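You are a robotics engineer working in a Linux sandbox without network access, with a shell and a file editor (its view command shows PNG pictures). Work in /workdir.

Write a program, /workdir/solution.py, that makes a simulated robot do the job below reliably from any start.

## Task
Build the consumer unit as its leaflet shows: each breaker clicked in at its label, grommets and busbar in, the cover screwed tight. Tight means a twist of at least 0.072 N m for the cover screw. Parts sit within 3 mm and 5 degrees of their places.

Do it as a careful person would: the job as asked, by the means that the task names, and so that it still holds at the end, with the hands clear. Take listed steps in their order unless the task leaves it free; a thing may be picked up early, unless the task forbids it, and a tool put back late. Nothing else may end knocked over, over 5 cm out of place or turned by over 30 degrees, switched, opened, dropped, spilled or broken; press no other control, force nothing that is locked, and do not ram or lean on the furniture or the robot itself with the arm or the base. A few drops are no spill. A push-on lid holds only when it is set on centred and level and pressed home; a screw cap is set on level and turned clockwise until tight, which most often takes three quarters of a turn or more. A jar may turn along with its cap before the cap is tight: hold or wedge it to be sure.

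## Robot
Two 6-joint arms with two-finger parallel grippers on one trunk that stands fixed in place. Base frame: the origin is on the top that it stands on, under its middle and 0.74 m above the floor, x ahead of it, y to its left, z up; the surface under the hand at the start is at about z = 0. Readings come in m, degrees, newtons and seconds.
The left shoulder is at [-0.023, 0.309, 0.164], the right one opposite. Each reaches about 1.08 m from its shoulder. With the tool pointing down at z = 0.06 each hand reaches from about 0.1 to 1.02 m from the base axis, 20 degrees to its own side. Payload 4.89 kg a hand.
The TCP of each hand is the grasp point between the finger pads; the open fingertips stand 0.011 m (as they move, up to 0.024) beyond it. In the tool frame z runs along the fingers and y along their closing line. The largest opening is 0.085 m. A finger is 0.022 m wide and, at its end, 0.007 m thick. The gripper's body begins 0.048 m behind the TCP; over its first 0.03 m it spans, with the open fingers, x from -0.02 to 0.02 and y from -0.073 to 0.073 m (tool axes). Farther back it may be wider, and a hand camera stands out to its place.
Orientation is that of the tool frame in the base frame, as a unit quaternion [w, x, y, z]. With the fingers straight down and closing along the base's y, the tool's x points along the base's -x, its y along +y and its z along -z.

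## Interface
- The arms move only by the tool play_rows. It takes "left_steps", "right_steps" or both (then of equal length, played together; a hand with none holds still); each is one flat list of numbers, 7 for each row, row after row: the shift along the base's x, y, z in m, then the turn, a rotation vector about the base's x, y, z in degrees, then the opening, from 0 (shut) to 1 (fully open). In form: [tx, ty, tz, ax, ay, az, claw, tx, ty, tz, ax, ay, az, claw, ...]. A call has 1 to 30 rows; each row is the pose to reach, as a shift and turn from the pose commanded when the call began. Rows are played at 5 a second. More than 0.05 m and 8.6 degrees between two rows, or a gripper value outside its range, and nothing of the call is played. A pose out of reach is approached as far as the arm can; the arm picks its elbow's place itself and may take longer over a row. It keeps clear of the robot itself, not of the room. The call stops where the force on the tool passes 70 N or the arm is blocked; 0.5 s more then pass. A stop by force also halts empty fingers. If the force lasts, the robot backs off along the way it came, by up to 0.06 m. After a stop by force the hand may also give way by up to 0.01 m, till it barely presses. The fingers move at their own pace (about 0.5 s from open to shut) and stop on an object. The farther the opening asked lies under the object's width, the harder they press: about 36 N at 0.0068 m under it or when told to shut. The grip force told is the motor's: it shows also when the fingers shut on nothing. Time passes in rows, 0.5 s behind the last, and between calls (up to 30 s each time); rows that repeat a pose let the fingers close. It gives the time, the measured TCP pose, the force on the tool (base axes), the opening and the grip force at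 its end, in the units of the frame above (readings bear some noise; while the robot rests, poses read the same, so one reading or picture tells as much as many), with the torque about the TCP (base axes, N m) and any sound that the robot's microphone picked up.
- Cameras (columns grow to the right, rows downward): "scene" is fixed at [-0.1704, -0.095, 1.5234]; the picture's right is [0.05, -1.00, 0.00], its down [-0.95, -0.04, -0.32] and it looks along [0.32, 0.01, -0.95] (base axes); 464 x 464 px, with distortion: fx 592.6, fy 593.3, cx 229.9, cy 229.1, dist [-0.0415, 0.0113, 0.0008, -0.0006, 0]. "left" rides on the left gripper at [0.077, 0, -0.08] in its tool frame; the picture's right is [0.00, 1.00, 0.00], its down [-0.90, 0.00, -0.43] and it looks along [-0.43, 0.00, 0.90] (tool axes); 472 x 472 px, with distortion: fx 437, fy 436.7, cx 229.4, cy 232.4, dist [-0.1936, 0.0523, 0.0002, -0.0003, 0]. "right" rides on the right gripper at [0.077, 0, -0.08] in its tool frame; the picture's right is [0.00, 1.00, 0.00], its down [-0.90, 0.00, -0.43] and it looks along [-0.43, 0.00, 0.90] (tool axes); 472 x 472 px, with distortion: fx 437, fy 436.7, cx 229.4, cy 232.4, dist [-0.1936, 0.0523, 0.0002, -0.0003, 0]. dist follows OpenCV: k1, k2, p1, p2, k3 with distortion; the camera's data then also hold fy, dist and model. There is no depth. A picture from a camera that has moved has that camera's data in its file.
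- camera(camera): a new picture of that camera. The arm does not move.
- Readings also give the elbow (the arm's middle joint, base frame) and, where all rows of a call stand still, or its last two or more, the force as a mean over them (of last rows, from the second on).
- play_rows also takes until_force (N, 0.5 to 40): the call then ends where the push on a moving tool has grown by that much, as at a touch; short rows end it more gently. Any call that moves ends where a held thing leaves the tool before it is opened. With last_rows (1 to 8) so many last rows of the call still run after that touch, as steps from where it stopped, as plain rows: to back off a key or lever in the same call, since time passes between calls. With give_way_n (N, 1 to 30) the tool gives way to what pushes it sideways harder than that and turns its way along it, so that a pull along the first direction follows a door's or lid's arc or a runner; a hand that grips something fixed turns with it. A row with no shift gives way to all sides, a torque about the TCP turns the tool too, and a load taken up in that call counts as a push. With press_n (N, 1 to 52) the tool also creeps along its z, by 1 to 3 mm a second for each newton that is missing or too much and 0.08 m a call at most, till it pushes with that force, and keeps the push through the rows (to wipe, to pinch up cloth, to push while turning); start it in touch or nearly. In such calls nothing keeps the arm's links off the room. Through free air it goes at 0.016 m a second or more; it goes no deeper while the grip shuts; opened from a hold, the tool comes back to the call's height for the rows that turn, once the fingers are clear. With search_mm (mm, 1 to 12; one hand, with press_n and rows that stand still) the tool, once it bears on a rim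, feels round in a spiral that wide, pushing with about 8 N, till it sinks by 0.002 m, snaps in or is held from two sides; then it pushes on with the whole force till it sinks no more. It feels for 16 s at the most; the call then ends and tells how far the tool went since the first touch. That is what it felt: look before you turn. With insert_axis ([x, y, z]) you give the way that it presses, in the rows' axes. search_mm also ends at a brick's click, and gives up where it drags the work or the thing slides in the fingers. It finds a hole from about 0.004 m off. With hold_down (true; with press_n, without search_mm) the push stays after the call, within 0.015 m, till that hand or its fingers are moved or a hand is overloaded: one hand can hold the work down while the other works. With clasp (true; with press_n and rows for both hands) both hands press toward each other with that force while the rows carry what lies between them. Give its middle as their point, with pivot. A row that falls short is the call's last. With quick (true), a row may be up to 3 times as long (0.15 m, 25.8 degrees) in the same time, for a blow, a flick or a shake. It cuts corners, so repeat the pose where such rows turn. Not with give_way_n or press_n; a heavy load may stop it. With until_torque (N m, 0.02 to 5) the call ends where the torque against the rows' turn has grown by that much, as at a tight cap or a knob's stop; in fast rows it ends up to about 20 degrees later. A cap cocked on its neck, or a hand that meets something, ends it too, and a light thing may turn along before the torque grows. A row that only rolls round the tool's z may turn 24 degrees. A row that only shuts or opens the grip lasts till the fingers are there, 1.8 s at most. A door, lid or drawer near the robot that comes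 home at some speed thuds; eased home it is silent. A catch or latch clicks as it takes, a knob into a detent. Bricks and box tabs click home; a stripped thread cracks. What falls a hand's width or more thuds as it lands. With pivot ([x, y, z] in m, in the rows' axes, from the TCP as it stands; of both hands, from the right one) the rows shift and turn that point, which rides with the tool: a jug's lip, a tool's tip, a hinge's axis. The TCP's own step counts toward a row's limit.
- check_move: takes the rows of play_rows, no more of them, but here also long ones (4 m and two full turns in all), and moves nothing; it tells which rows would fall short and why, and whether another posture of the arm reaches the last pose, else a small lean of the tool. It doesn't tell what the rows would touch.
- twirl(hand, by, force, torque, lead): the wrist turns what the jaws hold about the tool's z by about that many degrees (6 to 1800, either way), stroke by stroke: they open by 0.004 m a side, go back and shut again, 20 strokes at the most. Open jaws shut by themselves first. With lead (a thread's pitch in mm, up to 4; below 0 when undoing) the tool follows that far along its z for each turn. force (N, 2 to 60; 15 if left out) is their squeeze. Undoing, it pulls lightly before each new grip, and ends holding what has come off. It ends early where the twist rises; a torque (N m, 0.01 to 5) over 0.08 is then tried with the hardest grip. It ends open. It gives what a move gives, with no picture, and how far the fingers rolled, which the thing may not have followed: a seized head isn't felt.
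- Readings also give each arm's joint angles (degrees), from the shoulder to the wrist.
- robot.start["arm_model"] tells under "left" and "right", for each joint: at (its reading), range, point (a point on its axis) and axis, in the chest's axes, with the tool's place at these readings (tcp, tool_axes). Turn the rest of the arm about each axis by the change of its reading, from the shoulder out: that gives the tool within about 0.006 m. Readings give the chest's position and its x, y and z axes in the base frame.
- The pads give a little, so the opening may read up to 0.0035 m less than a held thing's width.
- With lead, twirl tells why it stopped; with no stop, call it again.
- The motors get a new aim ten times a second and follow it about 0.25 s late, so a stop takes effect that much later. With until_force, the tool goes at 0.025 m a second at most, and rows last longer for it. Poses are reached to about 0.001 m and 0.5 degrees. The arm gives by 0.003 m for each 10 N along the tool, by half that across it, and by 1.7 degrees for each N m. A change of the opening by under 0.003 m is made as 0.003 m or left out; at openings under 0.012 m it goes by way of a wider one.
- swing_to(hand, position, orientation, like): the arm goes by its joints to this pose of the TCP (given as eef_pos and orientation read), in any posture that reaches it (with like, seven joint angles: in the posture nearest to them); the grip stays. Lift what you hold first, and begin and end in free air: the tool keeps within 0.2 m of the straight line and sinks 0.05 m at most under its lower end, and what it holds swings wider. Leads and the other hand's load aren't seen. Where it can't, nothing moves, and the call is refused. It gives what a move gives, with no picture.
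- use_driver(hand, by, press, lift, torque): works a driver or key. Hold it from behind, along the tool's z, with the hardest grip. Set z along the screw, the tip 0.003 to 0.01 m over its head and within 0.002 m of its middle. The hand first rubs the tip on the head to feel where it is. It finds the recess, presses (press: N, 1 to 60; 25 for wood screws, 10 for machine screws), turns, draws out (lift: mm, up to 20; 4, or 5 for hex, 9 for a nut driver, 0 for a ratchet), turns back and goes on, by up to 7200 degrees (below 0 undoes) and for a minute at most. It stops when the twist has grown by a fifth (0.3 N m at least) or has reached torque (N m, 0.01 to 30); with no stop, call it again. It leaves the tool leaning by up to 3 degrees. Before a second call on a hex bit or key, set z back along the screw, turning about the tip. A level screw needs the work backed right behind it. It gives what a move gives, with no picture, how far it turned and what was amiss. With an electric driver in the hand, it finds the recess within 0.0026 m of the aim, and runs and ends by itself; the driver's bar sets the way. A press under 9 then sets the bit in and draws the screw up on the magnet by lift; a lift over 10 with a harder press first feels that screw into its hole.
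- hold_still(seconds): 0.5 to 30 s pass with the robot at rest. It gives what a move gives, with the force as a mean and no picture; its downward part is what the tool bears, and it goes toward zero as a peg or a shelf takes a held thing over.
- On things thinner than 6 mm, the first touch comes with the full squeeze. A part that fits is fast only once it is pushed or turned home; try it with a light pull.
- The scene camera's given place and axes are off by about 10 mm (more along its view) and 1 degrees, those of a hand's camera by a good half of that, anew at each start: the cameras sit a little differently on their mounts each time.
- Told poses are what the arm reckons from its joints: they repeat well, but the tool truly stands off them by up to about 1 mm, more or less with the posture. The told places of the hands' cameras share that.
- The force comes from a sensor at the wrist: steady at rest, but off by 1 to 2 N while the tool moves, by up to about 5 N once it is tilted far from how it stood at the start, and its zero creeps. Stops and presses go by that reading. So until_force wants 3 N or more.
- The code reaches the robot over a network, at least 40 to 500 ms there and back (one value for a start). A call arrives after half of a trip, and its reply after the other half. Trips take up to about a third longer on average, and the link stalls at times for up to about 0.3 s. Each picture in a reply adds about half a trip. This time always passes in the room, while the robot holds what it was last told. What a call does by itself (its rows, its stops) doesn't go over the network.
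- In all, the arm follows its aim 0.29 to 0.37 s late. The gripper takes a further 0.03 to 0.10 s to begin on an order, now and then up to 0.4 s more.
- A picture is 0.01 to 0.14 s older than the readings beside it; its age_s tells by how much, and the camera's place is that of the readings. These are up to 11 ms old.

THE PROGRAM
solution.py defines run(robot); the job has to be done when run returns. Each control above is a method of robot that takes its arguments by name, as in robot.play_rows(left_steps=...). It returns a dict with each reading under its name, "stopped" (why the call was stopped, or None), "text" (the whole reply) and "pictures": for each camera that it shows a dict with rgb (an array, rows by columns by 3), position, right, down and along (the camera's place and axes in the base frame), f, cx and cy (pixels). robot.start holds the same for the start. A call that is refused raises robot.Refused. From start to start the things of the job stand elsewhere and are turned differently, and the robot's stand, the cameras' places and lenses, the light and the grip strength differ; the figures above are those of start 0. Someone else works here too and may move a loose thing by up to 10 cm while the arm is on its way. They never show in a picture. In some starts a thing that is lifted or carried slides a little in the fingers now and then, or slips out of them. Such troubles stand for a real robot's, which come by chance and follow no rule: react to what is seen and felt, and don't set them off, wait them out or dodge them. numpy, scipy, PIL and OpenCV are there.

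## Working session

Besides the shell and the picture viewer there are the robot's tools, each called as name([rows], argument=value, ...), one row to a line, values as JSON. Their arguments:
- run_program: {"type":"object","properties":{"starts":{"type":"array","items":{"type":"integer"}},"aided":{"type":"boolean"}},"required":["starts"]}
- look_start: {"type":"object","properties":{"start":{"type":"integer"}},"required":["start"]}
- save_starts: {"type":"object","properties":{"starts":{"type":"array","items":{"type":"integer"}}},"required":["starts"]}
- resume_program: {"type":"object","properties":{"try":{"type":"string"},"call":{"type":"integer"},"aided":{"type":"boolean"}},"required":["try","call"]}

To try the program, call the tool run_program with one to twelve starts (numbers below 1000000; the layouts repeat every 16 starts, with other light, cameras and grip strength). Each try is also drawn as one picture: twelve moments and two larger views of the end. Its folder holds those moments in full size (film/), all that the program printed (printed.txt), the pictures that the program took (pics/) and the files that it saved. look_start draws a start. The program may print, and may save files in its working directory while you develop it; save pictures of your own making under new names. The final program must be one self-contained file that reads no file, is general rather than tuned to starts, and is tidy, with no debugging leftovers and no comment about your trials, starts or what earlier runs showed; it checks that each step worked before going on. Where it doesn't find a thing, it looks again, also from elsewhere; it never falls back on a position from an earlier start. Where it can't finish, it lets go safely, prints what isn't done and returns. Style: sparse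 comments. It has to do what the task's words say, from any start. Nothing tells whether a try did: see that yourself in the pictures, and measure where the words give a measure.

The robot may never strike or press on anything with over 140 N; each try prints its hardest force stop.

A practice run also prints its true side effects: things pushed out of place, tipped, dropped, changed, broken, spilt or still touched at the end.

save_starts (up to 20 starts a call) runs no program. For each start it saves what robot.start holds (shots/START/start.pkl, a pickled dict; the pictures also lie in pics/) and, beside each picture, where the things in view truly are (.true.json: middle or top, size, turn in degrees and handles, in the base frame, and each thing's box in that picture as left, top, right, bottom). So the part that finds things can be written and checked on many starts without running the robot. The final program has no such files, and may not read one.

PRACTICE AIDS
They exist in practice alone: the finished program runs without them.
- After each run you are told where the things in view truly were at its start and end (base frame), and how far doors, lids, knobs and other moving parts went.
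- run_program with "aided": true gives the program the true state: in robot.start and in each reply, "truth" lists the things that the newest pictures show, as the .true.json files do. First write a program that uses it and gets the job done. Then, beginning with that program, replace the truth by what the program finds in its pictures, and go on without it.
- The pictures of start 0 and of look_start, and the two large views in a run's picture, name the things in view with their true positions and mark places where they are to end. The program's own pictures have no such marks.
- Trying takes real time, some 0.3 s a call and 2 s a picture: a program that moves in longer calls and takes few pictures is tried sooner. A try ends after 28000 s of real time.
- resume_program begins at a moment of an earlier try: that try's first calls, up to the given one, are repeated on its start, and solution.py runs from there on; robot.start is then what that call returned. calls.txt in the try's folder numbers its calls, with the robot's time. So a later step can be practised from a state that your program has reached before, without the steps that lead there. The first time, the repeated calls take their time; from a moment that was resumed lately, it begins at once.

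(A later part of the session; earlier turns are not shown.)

```bash
cd /workdir; pkill -f t_mcb; ls; ls src dev; wc -l src/*; diff -r /tmp/src_057 src | head -300
```

```text
dev
pics
runs
shots
solution.py
src
start0
v
dev:
cal0.pkl
cal0.py
cal_0.pkl
cal_1.pkl
cal_10.pkl
cal_11.pkl
cal_12.pkl
cal_13.pkl
cal_14.pkl
cal_15.pkl
cal_2.pkl
cal_3.pkl
cal_4.pkl
cal_5.pkl
cal_6.pkl
cal_7.pkl
cal_8.pkl
cal_9.pkl
chaos.py
chk.py
drops.py
e1.py
e10.py
e11.py
e2.py
e3.py
e4.py
e5.py
e6.py
e7.py
e8.py
e9.py
fake.py
final.py
fitself.py
ims0.pkl
ims1.pkl
ins.py
inv_0.pkl
inv_1.pkl
inv_10.pkl
inv_11.pkl
inv_12.pkl
inv_13.pkl
inv_14.pkl
inv_15.pkl
inv_2.pkl
inv_3.pkl
inv_4.pkl
inv_5.pkl
inv_6.pkl
inv_7.pkl
inv_8.pkl
inv_9.pkl
lib.py
m2.py
m3.py
measure.py
mk.sh
models_p.py
mont.py
n.sh
o1
o2
pv.py
q.py
rec.py
replay.py
sdata.pkl
show.py
state_inv0_0.pkl
state_inv10_0.pkl
state_inv11_0.pkl
state_inv12_0.pkl
state_inv13_0.pkl
state_inv14_0.pkl
state_inv15_0.pkl
state_inv1_0.pkl
state_inv2_0.pkl
state_inv3_0.pkl
state_inv4_0.pkl
state_inv5_0.pkl
state_inv6_0.pkl
state_inv7_0.pkl
state_inv8_0.pkl
state_inv9_0.pkl
state_inv_0.pkl
state_inv_1.pkl
state_inv_10.pkl
state_inv_11.pkl
state_inv_12.pkl
state_inv_13.pkl
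state_inv_14.pkl
state_inv_15.pkl
state_inv_2.pkl
state_inv_3.pkl
state_inv_4.pkl
state_inv_5.pkl
state_inv_6.pkl
state_inv_7.pkl
state_inv_8.pkl
state_inv_9.pkl
sum.sh
t_151.py
t_151b.py
t_32.py
t_64.py
t_64b.py
t_64c.py
t_b1.py
t_b133.py
t_b2.py
t_b3.py
t_b4.py
t_cal.py
t_cal2.py
t_det.py
t_det2.py
t_det3.py
t_f0.py
t_f1.py
t_f2.py
t_fly.py
t_fo.py
t_foot.py
t_g1.py
t_g10.py
t_g2.py
t_g3.py
t_g9.py
t_hard.py
t_hard2.py
t_head.py
t_head2.py
t_hit.py
t_hit2.py
t_holes.py
t_id.py
t_inv.py
t_inv2.py
t_lid.py
t_lid2.py
t_loop.py
t_map.py
t_mc.py
t_mcb.py
t_mcs.py
t_moves.py
t_mv.py
t_p32.py
t_p7.py
t_plan.py
t_r1.py
t_r2.py
t_r3.py
t_r4.py
t_s1.py
t_s2.py
t_s3.py
t_s4.py
t_sc.py
t_screw.py
t_screw2.py
t_screw3.py
t_screw4.py
t_sdata.py
t_self.py
t_sev.py
t_sfit.py
t_sh.py
t_sh2.py
t_slip.py
t_stall.py
t_start.py
t_stock.py
t_strip.py
t_sv.py
t_sweep.py
t_tilt.py
t_tmp.py
t_v.py
t_v2.py
t_v3.py
t_v4.py
t_v5.py
t_v6.py
t_v7.py
t_why.py
t_why2.py
t_x.py
tab.py
vis0.py
x0.py
x5.py

src:
a_geom.py
b_shapes.py
c_view.py
d_room.py
e_find.py
e_heap.py
e_screw.py
f_parts.py
g_arm.py
h_bench.py
i_plan.py
j_work.py
k_run.py
   163 src/a_geom.py
   167 src/b_shapes.py
   236 src/c_view.py
   198 src/d_room.py
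   245 src/e_find.py
   121 src/e_heap.py
    77 src/e_screw.py
   161 src/f_parts.py
   206 src/g_arm.py
   270 src/h_bench.py
   214 src/i_plan.py
   411 src/j_work.py
    46 src/k_run.py
  2515 total
diff -r /tmp/src_057/h_bench.py src/h_bench.py
111a112,115
>     def lose(self, part):
>         self.things.remove(part)
>         self.lost.append(part)
> 
190c194
<         """Ever wider looks at the table: where the part was last, on its way from origin, and all over."""
---
>         """Ever wider looks at the table: where the part was last, all over, on its way from origin, and in the box."""
198a203,204
>         if part.shape is not SCREW:
>             yield from self.surveys_at(part, self.box.T @ shift(z=CARRY_Z), LOOKS[1:])
210a217,225
>     def holds_up(self, thing, views):
>         """Whether a find is borne out from three sides; where the views fall short of that, it is looked at."""
>         others = self.besides(thing)
>         if sum(view.sees(thing.middle[None], others, 30)[0] for view in views) >= 3:
>             return True
>         _, score, count = fit(thing.shape, thing.T, self.look_round(thing.middle, 0.3, 3), TILTED, others=others)
>         note("holds up?", thing.name, score, count)
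>         return score > 0.43 or count < 25
> 
219,221c234,235
<                     self.things.remove(thing)
<                     self.lost.append(thing)
<             if any(thing.shape is not SCREW for thing in self.lost):
---
>                     self.lose(thing)
>             if sought := [thing for thing in self.lost if thing.shape is not SCREW]:
222a237,239
>             for thing in sought:
>                 if thing.kind.grips and thing not in self.lost and not self.holds_up(thing, survey.views):
>                     self.lose(thing)
diff -r /tmp/src_057/i_plan.py src/i_plan.py
158a159,190
>     def pokes(self, way):
>         """Where the shut fingers can stand, low behind the part, to push it this way; the upright ones first."""
>         part, hand = self.part, hand_balls(0)
>         solids, low = Solids([part]), carry(part.T, part.shape.corners)[:, 2].min()
>         leans = [rz(0)] + [rz(a) @ ry(lean) for lean in (12, 24, 36) for a in range(0, 360, 45)]
>         for lean, roll in itertools.product(leans, range(0, 360, 30)):
>             tool = pose(part.middle, lean @ rz(heading(way) + roll) @ DOWN) @ shift(z=-tip_reach(0))
>             tool = shift(z=low + 0.002 - moved(tool, hand)[:, 2].min()) @ tool
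>             while (gap := solids.gaps(moved(tool, hand)).min()) < 0.003:
>                 tool = pose((gap - 0.004) * way) @ tool
>             yield Grip(inv(part.T) @ tool, 0.0, 0.004, 0, False)
> 
>     def shove(self):
>         """A move that pushes a part, where it lies low and hemmed in, to where the hand has more room."""
>         part, room = self.part, Solids([t for t in self.bench.obstacles() if t is not self.part])
>         balls = moved(shift(z=0.002) @ part.T, part_balls(part.shape))
> 
>         def headroom(step):
>             return np.minimum(room.gaps(moved(pose(part.middle + step), np.array([(0, 0, 0.03, 0.04), (0, 0, 0.07, 0.08)]))), 0).sum()
> 
>         def slides(step):
>             return room.gaps(moved(pose(step), balls)).min() > min(room.gaps(balls).min(), 0) - MM
> 
>         steps = [step for a in range(0, 360, 15) for step in itertools.takewhile(slides, np.outer(np.arange(1, 6) / 100, rz(a)[:, 0]))]
>         steps = [step for step in steps if balls[:, 2].min() < 0.03 and headroom(step) > headroom(0 * Z) + 0.005]
>         for step in sorted(steps, key=headroom, reverse=True):
>             target = pose(step + 0.003 * unit(step)) @ part.T
>             for grip, arm in itertools.product(self.pokes(unit(step)), self.bench.arms):
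>                 if all(self.cost(arm, grip, T, TIGHT) < np.inf for T in (part.T, target, blend(part.T, target, 0.5))):
>                     return Move(0, arm, grip, target, False)
>         return None
> 
```

```bash
cd /workdir; cp /tmp/src_057/i_plan.py src/i_plan.py; cat src/h_bench.py
```

```text
# ---------------------------------------------------------------- what is on the table

NEARBY, WIDE = spread((6, 6, 0.4), (0.4, 0.4, 5)), (14, 8, 4, 3, 2, 2)
LOOKS = ((0.3, 3, 0.16), (0.42, 6, 0.23), (0.3, 9, 0.23))


def block_out(x, y, height):
    return Thing("unseen", Shape([box("grey", x, y, (0, height))], 10000), pose())


def misfits(parts, T, views, others):
    """How unlike each of these parts of one kind the thing at T is; breakers differ by their levers."""
    if parts[0].paint is None:
        return [0] * len(parts)
    shape = breaker_shape(BREAKERS[parts[0].paint][1], "red")
    levers = [contrast(tones(shape, place, views, others), "red", "white") for place in (T, T @ HALF_TURN)]
    return [(max if part.paint == "white" else min)(unlikeness(lever, part.paint) for lever in levers) for part in parts]


def fit_part(part, T, views, others, loyalty=0.0, **options):
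    """Like fit, but whichever way round the part shows best; the other way has to win by loyalty."""
    fits = [fit(part.shape, place, views, others=others, **options) for place in part.look_alikes(T)]
    return max(fits, key=lambda f: (f[1] - 0.4) * f[2] + loyalty * (f is fits[0]))


class Bench:
    """The robot, and what it knows of the table."""

    def __init__(self, robot):
        self.robot = robot
        self.arms = [Arm(self, name) for name in HANDS]
        self.things, self.lost, self.specks, self.shunned, self.floor = [], inventory(), [], [], 0.27
        self.unseen = [block_out((710, 1500), 1500, 420)] + [Thing("foot", FLANGE, pose(a.chain.base)) for a in self.arms]
        self.stands = [MAST[0]] + [Thing("foot", FOOT, pose(arm.chain.base)) for arm in self.arms]

    def obstacles(self):
        return self.things + self.unseen

    def named(self, name):
        return [t for t in self.things if t.name == name]

    def besides(self, *things):
        return [t for t in self.things if t not in things]

    def find_box(self):
        for arm in self.arms:
            for x, y in itertools.product((0.35, 0.2, 0.5), (0, -0.22, 0.22, -0.44, 0.44)):
                view = arm.look_at((x, y, 0), 0.46, angles((10, 25)))
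                if view is not None:
                    T, score, count = spot_box(view, np.array([x, y]), 0.1, pose(), 180)
                    if score > 0.6 and count > 200:
                        return T
        raise Trouble("the box is nowhere to be seen")

    def calibrate(self, arm, T):
        views, side = [], np.sign(arm.chain.base[1])
        for sights in (((110, 25), (45, 45), (0, 5), (-45, 45), (-110, 25)), ((80, 15), (20, 30), (-20, 30), (-80, 15))):
            for yaw, lean in sights:
                views.append(arm.look_at(T[:3, 3] + 0.04 * Z, 0.36, angles((lean, 25), side * yaw + np.array([-20, 0, 20]))))
            views = [v for v in views if v]
            arm.box, score = calibrate(arm.mount, T, views)
            if score > 0.55:
                return views
        raise Trouble(f"the {arm.name} camera's pictures of the box don't agree")

    def sights(self, arm, shifted):
        """Points that this hand looks at to scan its side of the table."""
        points = [self.centre + [x, y, 0] for k, y in enumerate(np.linspace(-0.42, 0.42, 7))
                  for x in ((-0.22, 0.05), (0.05, -0.22))[k % 2]]
        own = points[6:] if arm.name == "left" else points[:6][::-1]
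        return [p + shifted * np.array([0.05, 0.03, 0]) for p in own]

    def scan(self, arm, k=0):
        leans = ((0, 15, 30), (20, 30, 5), (30, 15, 0))[k]
        return [v for v in (arm.look_at(p, 0.41, angles(leans)) for p in self.sights(arm, (0, 1, -1)[k])) if v]

    def survey(self):
        T, views = self.find_box(), []
        self.centre = T[:3, 3] * [1, 1, 0]
        self.area = np.array([(-0.06, self.centre[1] - 0.58), (0.67, self.centre[1] + 0.62)])
        for arm in self.arms:
            views += self.calibrate(arm, T) + self.scan(arm)
            T = arm.box
        self.box = Thing("box", BASE, blend(self.arms[0].box, self.arms[1].box, 0.5))
        self.things = [self.box]
        for k in range(3):
            views += [view for arm in self.arms[::-1] if k for view in self.scan(arm, k)]
            survey = Survey(views, *self.area)
            self.take_stock(survey, k)
            if not self.lost:
                break
        for part in [part for part in self.lost if part.kind.grips]:
            self.search(part)
        self.specks, self.labels = self.likely_screws(survey, 4), self.read_labels(views)
        self.fence()

    def fence(self):
        """From here on the hands may go low, except beyond what has been looked at."""
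        for (_, y), s in zip(self.area, (-1, 1)):
            self.unseen += [block_out((160, 1500), (y / MM, s * 2000), 70),
                            block_out((440, 1500), (y / MM - s * 40, s * 2000), 275),
                            block_out(1500, (s * max(abs(y) / MM + 150, 720), s * 2000), 200)]
        self.floor = 0.1

    def place(self, part, T):
        part.T, part.felt = T, False
        self.lost.remove(part)
        self.things.append(part)

    def lose(self, part):
        self.things.remove(part)
        self.lost.append(part)

    def take_stock(self, survey, depth, hints=()):
        """Places the lost things that the survey shows, the large ones first; the others get their likeliest poses.

        depth is 0 for the first survey; later ones allow for more."""
        def add(*names, least=0.55):
            lost = {KINDS[name]: [part for part in self.lost if part.kind is KINDS[name]] for name in names}
            wanted = [(kind, kind.plain, kind.rests[:None if depth else kind.usual], len(parts)) for kind, parts in lost.items() if parts]
            best = survey.pick_out(wanted, self.things + self.stands, depth > 0, self.slots() + list(hints))
            found = [thing for score, thing in best if score > least - 0.03 * depth]
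            note("   best", *((names, round(s, 2), t.middle.round(3).tolist()) for s, t in best if depth))
            for kind, parts in lost.items():
                seen = [t for t in found if t.name is kind]
                others = [self.things + [t for t in found if t is not thing] for thing in seen]
                costs = [misfits(parts, thing.T, survey.views, rest) for thing, rest in zip(seen, others)]
                for i, k in zip(*linear_sum_assignment(np.reshape(costs, (len(seen), len(parts))))):
                    T = seen[i].T
                    self.place(parts[k], T if kind.twin is None else fit_part(parts[k], T, survey.views, others[i], reaches=(3, 2))[0])
                for part, (_, thing) in zip((p for p in parts if p in self.lost), (f for f in best if f[1].name is kind and f[1] not in seen)):
                    part.T = thing.T

        survey.forget(self.things if depth else [])
        for name in ("cover", "rack", "holder"):
            add(name, least=0.65)
        survey.forget(self.things)
        add("leaflet")
        add("block")
        for block, driver in itertools.product(self.named("block"), [p for p in self.lost if p.name == "driver"]):
            T, score, _ = fit_part(driver, block.T @ driver.kind.rests[0], survey.views, self.things, reaches=(3, 2))
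            note("driver", score)
            if score > 0.4:
                self.place(driver, T)
        survey.forget(self.things if depth else self.named("leaflet") + self.named("driver"))
        add(1, 2, least=0.58)
        if not depth:
            self.things += survey.foreign(self.things + self.stands)
        survey.forget(self.things)
        add("grommet", "busbar", least=0.53)

    def slots(self):
        """Where grommets and busbar may stand in their rack."""
        places = [("grommet", shift(x, 0, 0.008)) for x in (-0.14, -0.08, -0.02)] + [("busbar", shift(0.1, 0, 0.0075))]
        return [(KINDS[name], T @ place) for rack in self.named("rack") for T in (rack.T, rack.T @ HALF_TURN) for name, place in places]

    def likely_screws(self, survey, most):
        survey.forget(self.things + self.stands)
        specks = [p for _, p in survey.specks(most + 8)]
        return [p for p in specks if ((p[:2] > self.area[0] + 0.005) & (p[:2] < self.area[1] - 0.02)).all()][:most]

    def on_cover(self):
        """Where a screw lies on the cover, if one does."""
        views = self.look_round(carry(self.box.T, LID_Z * Z), 0.28, 3)
        yield from glint_on_cover(self.box.T, views) if views else ()

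    def look_round(self, point, distance, count, others=(), views=()):
        """So many pictures of a point from different sides, beginning with the views at hand."""
        def fresh(yaw, lean, _):
            return all(unit(point - v.T[:3, 3]) @ rz(yaw) @ ry(-lean) @ -Z < 0.95 for v in views)

        views = list(views)
        arms = sorted(self.arms, key=lambda a: abs(np.linalg.norm(point - a.chain.base) - 0.45) + 0.15 * a.parked)
        for farther, arm in itertools.product((0, 0.1), arms):
            while len(views) < count and (
                    view := arm.look_at(point, distance + farther, [a for a in angles((20, 35, 5, 50)) if fresh(*a)], others)):
                views.append(view)
        return views

    def surveys_at(self, part, last, looks):
        """Looks around a pose of the part, as (distance, pictures in all, reach); with hints at how the lost parts may lie."""
        middle, views = carry(last, part.shape.centre) * [1, 1, 0] + 0.03 * Z, []
        for distance, count, reach in looks:
            views = self.look_round(middle, distance, count, views=views)
            hints = [(part.kind, blend(last, dropped(part.shape, last, self.things), t)) for t in np.linspace(0, 1, 6)]
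            if len(views) > 4 and part.shape is not SCREW:
                edges = loose_edges(views, middle, reach, self.things)
                hints += [(kind, T) for kind in {p.kind for p in self.lost} for T in fallen_poses(kind.plain, *edges, self.things, views)]
            yield Survey(views, middle[:2] - reach, middle[:2] + reach), hints

    def surveys(self, part, origin):
        """Ever wider looks at the table: where the part was last, all over, on its way from origin, and in the box."""
        last, views = part.T, []
        if last is not None:
            yield from self.surveys_at(part, last, LOOKS[:2 if part.shape is SCREW else 3])
        for k in (1, 2):
            views += [view for arm in sorted(self.arms, key=lambda a: a.parked) for view in self.scan(arm, k)]
            yield Survey(views, *self.area), []
            if origin is not None and apart(last, origin)[0] > 0.1:
                yield from self.surveys_at(part, blend(last, origin, 0.45 * k), LOOKS[1:])
        if part.shape is not SCREW:
            yield from self.surveys_at(part, self.box.T @ shift(z=CARRY_Z), LOOKS[1:])

    def has_left(self, thing, views):
        """Whether the pictures that show its place all fail to show the thing."""
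        scores = []
        for view in views:
            _, score, count = fit(thing.shape, thing.T, [view], NEARBY, reaches=WIDE[1:], others=self.besides(thing))
            scores += [score] if count > 50 else []
            if max(scores, default=0) > 0.48:
                return False
        note("gone?", thing.name, np.array(scores + [0]))
        return len(scores) > 1

    def holds_up(self, thing, views):
        """Whether a find is borne out from three sides; where the views fall short of that, it is looked at."""
        others = self.besides(thing)
        if sum(view.sees(thing.middle[None], others, 30)[0] for view in views) >= 3:
            return True
        _, score, count = fit(thing.shape, thing.T, self.look_round(thing.middle, 0.3, 3), TILTED, others=others)
        note("holds up?", thing.name, score, count)
        return score > 0.43 or count < 25

    def search(self, part, origin=None):
        """Finds a part that has gone astray, and any other that is seen to have moved."""
        self.things, self.lost = self.besides(part), [part]
        if part.shape is SCREW and self.find_screw(part, self.specks if part.T is None else [part.middle * [1, 1, 0]]):
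            return
        for k, (survey, hints) in enumerate(self.surveys(part, origin)):
            for thing in [t for t in self.things if isinstance(t, Part) and not t.done and t.shape not in (SCREW, LEAFLET_BULK)]:
                if self.has_left(thing, survey.views):
                    self.lose(thing)
            if sought := [thing for thing in self.lost if thing.shape is not SCREW]:
                self.take_stock(survey, min(max(1, k), 3), hints)
            for thing in sought:
                if thing.kind.grips and thing not in self.lost and not self.holds_up(thing, survey.views):
                    self.lose(thing)
            if part.shape is SCREW and part in self.lost:
                self.find_screw(part, itertools.chain(self.likely_screws(survey, 3), self.on_cover() if k % 3 == 0 else ()))
            note("search", len(survey.views), [t.name for t in self.lost], part.middle if part.T is not None else "", part.T[2, :3] if part.T is not None else "")
            if not any(thing.kind.grips for thing in self.lost):
                return
        raise Trouble("can't find the " + " and the ".join(thing.name for thing in self.lost))

    def find_screw(self, screw, specks):
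        """Has a close look at one speck after the other."""
        for speck in specks:
            self.specks = [p for p in self.specks if np.linalg.norm(p - speck) > 0.008]
            views = self.look_round(speck, 0.22, 2, self.things)
            T, score = loose_screw(speck, views, self.things, 12) if views else (None, 0)
            note("speck", speck, score)
            if score > 0.66:
                self.place(screw, T)
                return True
        return False

    def read_labels(self, views):
        """The middle of each breaker's place along the rail, by the colours of the label strip."""
        paints, ways, costs = [p for p in BREAKERS for _ in range(BREAKERS[p][1])], np.arange(-81, 82, 18) * MM, []
        for x in ways:
            P = carry(self.box.T, [(x, 0.072, 0.044), (x, 0.072, 0.0505)])
            facing = [v for v in views if unit(v.T[:3, 3] - P[0]) @ self.box.T[:3, 1] < -0.3 and v.sees(P, [self.box]).all()]
            if not facing:
                raise Trouble("the labels can't be read")
            ratio = np.median([np.log(np.divide(*(v.sample(v.project(P))[:, 0] + 1))) for v in facing], 0)
            costs.append([unlikeness(ratio, p) for p in paints])
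        labels = np.array(paints)[linear_sum_assignment(costs)[1]]
        return {BREAKERS[p][0]: ways[labels == p].mean() for p in BREAKERS}
```

```bash
cd /workdir; cat src/j_work.py src/k_run.py; cat dev/final.py
```

```text
# ---------------------------------------------------------------- taking and placing

FIRM, SLIPPED = spread((0.6, 1.5, 0.3), (0.4, 1.5, 0.6)), spread((4, 1.5, 4), (0.5, 8, 0.6))
FIXED = spread((2, 2, 0.8), (0.25, 0.25, 0.4))
TRIES = 20
SCREW_LENGTH, STANDING, PAD_GIVE, TIGHT_NM = 0.014, 0.005, 0.0014, 0.1


class Fitting:
    """How a part goes in: the points that it passes and the height at which it is caught, from its place; the push."""

    def __init__(self, way, caught, force, clicks=False):
        self.way, self.caught, self.force, self.clicks = np.array(way) * MM, caught * MM, force, clicks


class Work:
    def __init__(self, bench):
        self.bench = bench

    def locate(self, part, arm, close):
        """Fits the part to a new picture; tells whether it was about where it was thought to be."""
        views, others = [arm.look()], self.bench.besides(part)
        if part.shape is SCREW:
            T, score = match_screw([part.T], lattice(5.5, 0.2), views, others)
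            seen, T = score > max(0.58, loose_screw(part.middle, views, others, 5)[1] - 0.14), T if close else part.T
            hidden = views[0].sees(carry(part.T, SCREW.points), others).mean() < 0.5
        else:
            T, score, count = fit_part(part, part.T, views, others, 4, sigma=NEARBY, reaches=WIDE, slack=0)
            seen, hidden = score > (0.35 if is_at(T, part.T) else 0.41 if close else 0.48), count < 20
        note("locate", part.name, score, (T - part.T)[:3, 3] / MM, apart(T, part.T)[1], "hidden" if hidden else "")
        if hidden:
            return True
        if not seen:
            raise Astray(f"the {part.name} has moved")
        (far, angle), part.T = apart(T, part.T), T
        return far < 0.01 and angle < 15 and (close or self.identify(part, views))

    def identify(self, part, views):
        """Tells whether an upright breaker is the one it was taken for; else it changes places with that one."""
        alike = [t for t in self.bench.things if isinstance(t, Part) and t.kind is part.kind and not t.done]
        costs = np.array(misfits(alike, part.T, views, self.bench.besides(part)))
        if part.T[2, 2] < 0.95 or costs.min() > costs[alike.index(part)] - 0.1:
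            return True
        other = alike[costs.argmin()]
        note("SWAP", part.name, other.name, costs)
        part.T, other.T = other.T, part.T
        return False

    def take(self, part, move):
        arm, grip, screw = move.arm, move.grip, part.shape is SCREW
        arm.opening = grip.opening
        arm.travel(arm.chain.ik(approach(part.T @ grip.T)))
        arm.way_out = arm.T
        for close, back in enumerate((0.016, 0.002) if screw else (0, 0)):
            if not self.locate(part, arm, close):
                return False
            tool = part.T @ grip.T
            if back == 0 and (np.array(apart(arm.T, tool)) < [0.002, 2]).all():
                break
            if apart(arm.T, tool)[0] > 0.07:
                arm.straight(tool @ shift(z=-0.06))
            if arm.touch(tool @ shift(z=-back), 6, 0.002 if screw and close else 0.005):
                raise Astray(f"something is in the way of the {part.name}")
        if screw:
            arm.settle(shift(z=0.003) @ tool)
            with contextlib.suppress(Stalled):
                arm.touch(shift(z=-0.004) @ tool, 3, 0.001)
        note("down", (arm.T - tool)[:3, 3] / MM, apart(arm.T, tool)[1])
        off = inv(shift(z=screw * ((tool - arm.T)[2, 3] - PAD_GIVE)) @ arm.T) @ tool
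        held = pose(off[:3, 3] * [1, 0, 1], from_rotvec(rotvec(off[:3, :3]) * Y)) @ inv(grip.T)  # the jaws centre it
        arm.grip(0)
        note("gap", arm.gap, grip.width)
        if arm.gap < EMPTY or (move.final and abs(arm.gap - grip.width) > 0.003):
            arm.grip(grip.opening)
            raise Astray(f"the fingers missed the {part.name}")
        arm.load, arm.hold, arm.way_out = Thing(part.name, part.shape, held), arm.gap, hoist(part.shape, part.T, arm.T)
        self.bench.things = self.bench.besides(part)
        return True

    def check_hold(self, arm, view):
        """Corrects the load's place in the hand."""
        def fitted(T, sigma):
            return fit(arm.load.shape, T, [view], sigma, arm.T[:3, :3], WIDE[1:], pivot=arm.T[:3, 3], slack=0)[:2]

        T, score = fitted(arm.held, FIRM)
        slips = [(0, 0, 0)] + [(x, z, a) for x in (-5, 0, 5) for z in (0, 5) for a in (-10, 0, 10) if score < 0.55]
        slid = [fitted(arm.T @ pose((x * MM, 0, z * MM), ry(a)) @ arm.load.T, SLIPPED) for x, z, a in slips]
        note("   firm", score, "slid", max(s for _, s in slid))
        T, score = max([(T, score)] + slid, key=lambda f: f[1] - (f[0] is not T) * (0.035 + 8 * apart(f[0], arm.held)[0]))
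        held = inv(arm.T) @ T
        note("in hand", score, (held - arm.load.T)[:3, 3] / MM, np.degrees(rotvec(held[:3, :3] @ arm.load.T[:3, :3].T)))
        if score < 0.4:
            raise Trouble(f"can't see how the {arm.load.name} is held")
        arm.load.T = held

    def box_from(self, arm, view):
        """The box's pose as this arm has it in its present posture; once the cover is on, that shows it."""
        shown = next((t for t in self.bench.named("cover") if t.done), self.bench.box)
        place = inv(self.bench.box.T) @ shown.T
        others = self.bench.besides(shown) + ([Thing("load", arm.load.shape, arm.held)] if arm.load else [])
        T, score, count = fit(shown.shape, arm.box @ place, [view], FIXED, reaches=WIDE, others=others, slack=0)
        note("box", score, count, (inv(arm.box @ place) @ T)[:3, 3] / MM)
        return T @ inv(place) if score > 0.5 and count > 30 else arm.box

    def let_go(self, part, move):
        arm = move.arm
        part.T, arm.load = arm.held, None
        self.bench.things.append(part)
        arm.grip(move.grip.opening)
        arm.way_out = approach(arm.T)
        arm.straight(arm.way_out)

    def carry_to(self, part, move, T):
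        arm = move.arm
        arm.travel(arm.chain.ik(hoist(part.shape, T, T @ move.grip.T)))
        arm.way_out = arm.T

    def set_down(self, part, move):
        arm, sure = move.arm, False
        self.carry_to(part, move, move.target)
        if part.shape is not SCREW:
            with contextlib.suppress(Trouble):
                self.check_hold(arm, arm.look())
                sure = move.grip in part.kind.grips
        tool = move.target @ inv(arm.load.T)
        if self.held_badly(part, move, move.target):
            tool, sure = move.target @ move.grip.T, False
        if not arm.touch(shift(z=0.012) @ tool):
            arm.touch(shift(z=-0.04) @ tool, 3, 0.001)
        elif sure or part.shape is SCREW:
            self.bench.unseen.append(Thing("unseen", tube(30, arm.held[2, 3] / MM), pose(move.target[:3, 3] * [1, 1, 0])))
            raise Trouble("the place on the table isn't free")
        note("set", (arm.T - tool)[:3, 3] / MM)
        self.let_go(part, move)
        part.T = move.target
        if not sure:
            self.bench.search(part)

    def held_badly(self, part, move, T):
        """Whether the part has slid so far in the fingers that they can't leave it at T."""
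        arm, grip = move.arm, move.grip
        far, angle = apart(arm.load.T, inv(grip.T))
        as_held = Grip(inv(arm.load.T), grip.width, grip.opening, 0, True)
        return (far > 0.004 or angle > 5) and Planner(self.bench, part).cost(arm, as_held, T, SQUEEZE) == np.inf

    def aim(self, part, move):
        """Looks at the load and the box; gives the box's pose as this arm has it."""
        view = move.arm.look()
        self.check_hold(move.arm, view)
        if self.held_badly(part, move, self.bench.box.T @ move.target):
            raise Trouble(f"the {part.name} has slid in the fingers")
        return self.box_from(move.arm, view)

    def push_home(self, arm, tool, fitting, more=0):
        """Presses the load in; tells whether the hand got to its pose tool and the load holds there."""
        arm.press(fitting.force + more)
        note("press", (arm.T - tool)[:3, 3] / MM, arm.force, arm.heard)
        if (arm.T - tool)[2, 3] > (0.006 if arm.load.shape is GROMMET else 0.0025):
            return False
        return not fitting.clicks or "snap" in arm.heard or arm.touch(shift(z=0.003) @ arm.T, 3, 0.0005)

    def seat(self, part, move, fitting):
        arm = move.arm
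        arm.heard = ""
        if is_at(arm.held, arm.box @ move.target) and self.push_home(arm, arm.box @ move.target @ inv(arm.load.T), fitting):
            self.let_go(part, move)
            part.T, part.done = self.bench.box.T @ move.target, True
            return
        self.carry_to(part, move, arm.box @ shift(fitting.way[0, 0]) @ move.target)
        for attempt in range(4):
            box, arm.heard = self.aim(part, move), ""
            tool = box @ move.target @ inv(arm.load.T)

            def at(point):
                return pose(box[:3, :3] @ point) @ tool

            def height():
                return (arm.T - tool)[2, 3]

            if not any(arm.touch(at(point)) for point in fitting.way):
                arm.touch(at(-0.004 * Z), 5, 0.002)
            note("touch", (arm.T - tool)[:3, 3] / MM, arm.force)
            limit = fitting.way[-1, 2]
            while fitting.caught < height() < limit:
                limit = height() - 0.01
                arm.press(9, search_mm=2 + attempt)
                note("search", (arm.T - tool)[:3, 3] / MM, arm.force)
                if 0.003 < height() < fitting.caught:
                    arm.touch(shift(z=-0.004 - height()) @ arm.T, 8, 0.002)
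                    note("on", (arm.T - tool)[:3, 3] / MM, arm.force)
            if height() < fitting.caught and self.push_home(arm, tool, fitting, 2 * attempt):
                self.let_go(part, move)
                return self.confirm(part, move)
            arm.straight(arm.way_out)
        raise Trouble(f"the {part.name} won't go in")

    def confirm(self, part, move):
        """Sees that the part has stayed in its place."""
        arm, bench = move.arm, self.bench
        part.T = bench.box.T @ move.target
        for attempt in range(3):
            view = arm.look_at(part.middle, 0.2 + 0.05 * attempt, angles((20, 35))) if attempt else arm.look()
            if view is None:
                continue
            goal, others = self.box_from(arm, view) @ move.target, bench.besides(part)
            T, score, count = fit(part.shape, goal, [view], spread((2, 2, 2), (2, 2, 2)), others=others, slack=0)
            far, angle = apart(T, goal)
            note("seated", score, count, (inv(goal) @ T)[:3, 3] / MM, angle)
            if score > 0.52 and count > 20 and part.shape is GROMMET and (T - goal)[2, 3] > 0.0016:
                raise Proud("the grommet won't go all the way in")
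            if score > 0.52 and count > 20 and far < 0.003 and angle < 4:
                part.done = True
                return
        raise Astray(f"the {part.name} isn't in its place")

    def stand_in_hole(self, screw, move):
        """Feels for the hole with the screw's tip, each time where it is likeliest."""
        arm, offsets = move.arm, lattice(4, 0.2)

        def probe(offset):
            arm.settle(pose(offset + 0.004 * Z) @ on_lid)
            arm.touch(pose(offset - 0.011 * Z) @ on_lid, 3, 0.001)
            note("probe", offset[:2] / MM, (arm.T - on_lid)[:3, 3] / MM)
            return (arm.T - on_lid)[:3, 3]

        def back_off():
            arm.straight(shift(z=(on_lid - arm.T)[2, 3] + 0.008) @ arm.T, 0.004)

        self.carry_to(screw, move, arm.box @ move.target)
        for _ in range(2):
            for _ in range(2):
                on_lid = shift(z=SCREW_LENGTH - STANDING) @ self.box_from(arm, arm.look()) @ move.target @ inv(arm.load.T)
                arm.touch(shift(z=0.01) @ on_lid @ shift(y=0.005))
            if not arm.touch(shift(z=-0.007) @ on_lid @ shift(y=0.005), 3, 0.001):
                raise Trouble("the screw's tip doesn't meet the cover")
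            note("level", (arm.T - on_lid)[2, 3] / MM, "toward", arm.T[:2, 2])
            on_lid[2, 3] = arm.T[2, 3]
            belief = np.exp(-0.5 * (offsets ** 2).sum(1) / 0.0011 ** 2)
            for _ in range(10):
                back_off()
                reached = probe(offsets[ndimage.gaussian_filter(belief.reshape(41, 41), 2.5).argmax()])
                if reached[2] < -0.0045:
                    self.let_go(screw, move)
                    screw.T, screw.done = self.bench.box.T @ move.target, True
                    return
                miss = np.linalg.norm((offsets - reached)[:, :2], axis=1)
                in_thread, in_lid = (1 / (1 + np.exp((miss - radius) / 0.00015)) for radius in (0.0006, 0.0014))
                belief *= 0.04 + (in_lid - in_thread if reached[2] < -0.0012 else 1 - in_lid)
            back_off()
        raise Trouble("the screw doesn't find its hole")

    def plan(self, part, places, failed):
        """The next move: of this part, or else of a neighbour that is in its way."""
        bench = self.bench
        for margins in (USUAL, SQUEEZE):
            if move := Planner(bench, part).next_move(places, margins, failed):
                return part, move
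        loose = [t for t in bench.besides(part) if isinstance(t, Part) and t.kind.grips and not t.done and t.name != "driver"]
        for neighbour in sorted(loose, key=lambda t: np.linalg.norm(t.middle - part.middle))[:4]:
            planner = Planner(bench, neighbour)
            if Planner(bench, part, [neighbour]).next_move(places, USUAL):
                bench.unseen.append(Thing("unseen", tube(110, 1), pose(part.middle * [1, 1, 0])))
                move = planner.to_table(planner.rests()[0], planner.starts(USUAL))
                bench.unseen.pop()
                if move:
                    return neighbour, move
        planner = Planner(bench, part)
        if move := part.shape is not SCREW and planner.rescue(failed) or planner.next_move(places, BOLD, failed):
            return part, move
        raise Trouble(f"no hand can get at the {part.name}")

    def recover(self, part, move, trouble):
        """Gets the hand clear and empty, and finds out where the part is."""
        arm, origin = move.arm, part.T
        for _ in range(4):
            try:
                if arm.load and arm.gap < EMPTY:
                    part.T, arm.load = arm.held, None
                elif arm.load and arm.gap < arm.hold - 0.005:
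                    arm.hold, arm.load.T = arm.gap, shift(z=0.03) @ arm.load.T
                if not arm.withdraw() and arm.load:
                    trouble = Astray(f"the {part.name} is stuck")
                    self.let_go(part, move)
                if arm.load:
                    self.put_away(part, move)
                    return
                break
            except Trouble as again:
                note("again", again)
                trouble = again
        if arm.load:
            raise trouble
        if isinstance(trouble, Astray):
            self.bench.search(part, origin)

    def put_away(self, part, move):
        if part.name == "driver":
            return self.return_driver(part, move)
        planner = Planner(self.bench, part)
        for rest in planner.rests():
            if down := planner.to_table(rest, [(0, move.arm, move.grip)]):
                return self.set_down(part, down)
        raise Trouble(f"there is no place for the {part.name}")

    def persist(self, part, places, finish):
        """Brings the part to one of the places, by way of the table if need be, and has finish do the rest."""
        failed, proud, last = [], 0, f"the {part.name} can't be gripped as needed"
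        for arm in self.bench.arms:
            arm.stalls.clear()
        for _ in range(TRIES):
            thing, move = self.plan(part, places, failed)
            note("plan", thing.name, move.arm.name, move.final, move.cost, downward(move.grip, thing.T))
            failed.append((move.arm, move.grip))
            try:
                if not self.take(thing, move):
                    failed.pop()
                    continue
                failed.clear()
                if move.final:
                    return finish(part, move)
                self.set_down(thing, move)
            except Trouble as trouble:
                note("TROUBLE", trouble)
                last, middle = str(trouble), thing.middle
                self.bench.shunned += [] if move.final else [carry(move.target, thing.shape.centre)]
                self.recover(thing, move, trouble)
                if np.linalg.norm(thing.middle - middle) > 0.005:
                    failed.clear()
                proud += isinstance(trouble, Proud)
                if proud == 2:
                    part.T, part.felt, proud = part.T @ part.kind.twin, True, 0
        raise Trouble(last)

    def install(self, part, places, fitting=None):
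        """Puts the part in whichever of the places is free and handiest."""
        taken = [inv(self.bench.box.T) @ t.T for t in self.bench.named(part.name) if t.done]
        free = [place for place in places if all(apart(place, T)[0] > MM for T in taken)]
        self.persist(part, free, functools.partial(self.seat, fitting=fitting) if fitting else self.stand_in_hole)

    def gauge(self, driver, move):
        """Finds how far the bit stands out of the hand by setting it on the cover, beside the screw."""
        arm = move.arm
        on_lid = self.aim(driver, move) @ shift(0, 0.015, LID_Z - move.target[2, 3]) @ move.target @ inv(arm.load.T)
        if not (arm.touch(shift(z=0.01) @ on_lid) or arm.touch(shift(z=-0.01) @ on_lid, 3, 0.001)):
            raise Trouble("the driver's bit doesn't meet the cover")
        note("gauge", (arm.T - on_lid)[:3, 3] / MM, arm.force)
        arm.load.T = shift(z=(arm.T - on_lid)[2, 3] + PAD_GIVE) @ arm.load.T
        arm.straight(arm.way_out)

    def drive(self, driver, move, screw):
        arm, head = move.arm, inv(self.bench.box.T) @ screw.T
        place = pose(head[:3, 3] + 0.01 * Z)
        ends = Planner(self.bench, driver).endings([place], [(arm, move.grip)])
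        if not ends:
            raise Trouble("the driver can't be brought to the screw")
        end = min(ends, key=lambda m: m.cost + apart(arm.held, arm.box @ m.target)[1] / 200)
        self.carry_to(driver, end, arm.box @ end.target)
        self.gauge(driver, end)
        for dx, dy in ((0, 0), (0, 0), (2, 0), (-2, 0), (0, 2), (0, -2)):
            tool = shift(dx * MM, dy * MM) @ self.aim(driver, end) @ end.target @ inv(arm.load.T)
            arm.touch(tool)
            arm.heard = ""
            reply = arm.call("use_driver", hand=arm.name, by=5400, press=10, lift=4, torque=TIGHT_NM)
            sunk = (tool - arm.T)[2, 3]
            note("drive", reply["stopped"], arm.heard, (arm.T - tool)[:3, 3] / MM)
            arm.straight(shift(z=0.012) @ arm.T, 0.005)
            arm.straight(arm.way_out)
            if "twist" in str(reply["stopped"]) and sunk > 0.0133:
                return
        raise Trouble("a screw won't go tight")

    def return_driver(self, driver, move):
        arm = move.arm
        self.carry_to(driver, move, driver.T)
        for attempt in range(3):
            self.check_hold(arm, arm.look())
            tool = driver.T @ inv(arm.load.T)
            arm.touch(shift(z=-0.004) @ tool)
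            note("home", (arm.T - tool)[:3, 3] / MM)
            if (arm.T - tool)[2, 3] > 0.05:
                arm.press(6, search_mm=3 + attempt)
                arm.touch(shift(z=(tool - arm.T)[2, 3] - 0.004) @ arm.T)
                note("home", (arm.T - tool)[:3, 3] / MM)
            if (arm.T - tool)[2, 3] < 0.006:
                return self.let_go(driver, move)
            arm.straight(arm.way_out)
        raise Trouble("the driver won't go into its block")

    def tighten(self):
        loose = self.bench.named("screw")

        def finish(driver, move):
            while loose:
                self.drive(driver, move, loose[0])
                loose.pop(0)
            self.return_driver(driver, move)

        self.persist(self.bench.named("driver")[0], [shift(z=LID_Z + 0.015)], finish)

    def clear_hands(self):
        for arm in self.bench.arms:
            with contextlib.suppress(Trouble):
                if arm.load:
                    arm.touch(shift(z=-arm.held[2, 3] - 0.005) @ arm.T)
                    arm.load = None
                    arm.grip(min(arm.gap + 0.016, FULL_GAP))
                    arm.way_out = approach(arm.T)
                if not arm.parked:
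                    arm.travel(PARKED)


# ---------------------------------------------------------------- the job

def steps(bench):
    """The leaflet's steps in their order, as (what is to be done, how)."""
    work = Work(bench)

    def grommet():
        part = next(t for t in bench.named("grommet") if not t.done)
        work.install(part, [shift(x, NOTCH_Y, NOTCH_Z) for x in NOTCHES], Fitting([(0, 0, 35)], 26, 24))

    def breaker(name):
        x = bench.labels[name]
        over = 69 if x > 0.07 else 11
        work.install(bench.named(name)[0], [shift(x, 0, RAIL_Z)], Fitting([(2, 0, over), (0, 0, over - 1)], 3.3, 22, True))

    def busbar():
        ways = [bench.labels[name] for paint, (name, width) in BREAKERS.items() if width == 1 and paint != "white"]
        x = np.mean(ways) + np.sign(bench.labels[BREAKERS["black"][0]] - np.mean(ways)) * 0.009
        work.install(bench.named("busbar")[0], [shift(x, SLOT_Y, SLOT_Z)], Fitting([(0, 0, 13)], 6, 24))

    def cover():
        work.install(bench.named("cover")[0], [shift(z=RIM_Z)], Fitting([(0, 0, 18)], 3, 8))

    def screw():
        part = Part("screw", 72)
        bench.search(part)
        work.install(part, [shift(x, 0, LID_Z + STANDING) for x in HOLES])

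    return ([("finding the parts", bench.survey)] + [(f"grommet {k + 1}", grommet) for k in range(3)]
            + [(name, functools.partial(breaker, name)) for name, _ in BREAKERS.values()]
            + [("busbar", busbar), ("cover", cover), ("screw 1", screw), ("screw 2", screw), ("tightening", work.tighten)])


def run(robot):
    bench = Bench(robot)
    to_do = steps(bench)
    try:
        while to_do:
            to_do[0][1]()
            to_do.pop(0)
        print("The consumer unit is built.")
    except (Trouble, robot.Refused) as trouble:
        print(f"Stopped: {trouble}. Not done: {', '.join(name for name, _ in to_do)}.")
    Work(bench).clear_hands()
# builds the final solution.py: src without the note() lines
import glob,re,ast,sys
text=''.join(open(f).read() for f in sorted(glob.glob('/workdir/src/*.py')))
text=''.join(l for l in text.splitlines(True) if not re.match(r'\s*note\(',l))
ast.parse(text); assert 'note(' not in text
out=sys.argv[1] if sys.argv[1:] else '/workdir/solution.py'
open(out,'w').write(text); print(len(text.splitlines()),'lines; longest',max(map(len,text.splitlines())))
tree=ast.parse(text)
names=[n.id for n in ast.walk(tree) if isinstance(n,ast.Name) and isinstance(n.ctx,ast.Load)]+[n.attr for n in ast.walk(tree) if isinstance(n,ast.Attribute) and isinstance(n.ctx,ast.Load)]
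for n in ast.walk(tree):
    if isinstance(n,(ast.FunctionDef,ast.ClassDef)) and n.name not in names and not n.name.startswith('__'): print('unused def',n.name)
    if isinstance(n,ast.Attribute) and isinstance(n.ctx,ast.Store) and n.attr not in names: print('unused attr',n.attr)
    if isinstance(n,ast.alias) and (n.asname or n.name) not in names: print('unused import',n.name)
    if isinstance(n,ast.FunctionDef):
        loads={m.id for m in ast.walk(n) if isinstance(m,ast.Name) and isinstance(m.ctx,ast.Load)}
        for m in ast.walk(n):
            if isinstance(m,ast.Name) and isinstance(m.ctx,ast.Store) and m.id not in loads and m.id!='_': print('unused var',n.name,m.id)
            if isinstance(m,ast.arg) and m.arg not in loads and m.arg not in('self','_'): print('unused arg',n.name,m.arg)
for n in tree.body:
    if isinstance(n,ast.Assign):
        for m in ast.walk(n):
            if isinstance(m,ast.Name) and isinstance(m.ctx,ast.Store) and m.id not in names and m.id!='_': print('unused global',m.id)
```

```bash
cd /workdir; python3 dev/final.py; cp solution.py /tmp/final_065.py; cp -r src /tmp/src_065; ps aux | grep python | head
```

```text
2452 lines; longest 143
unused var match_screw row
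unused var match_screw row
unused def run
agent    19969  0.0  0.0   4320  2612 ?        S    11:01   0:00 grep python
```

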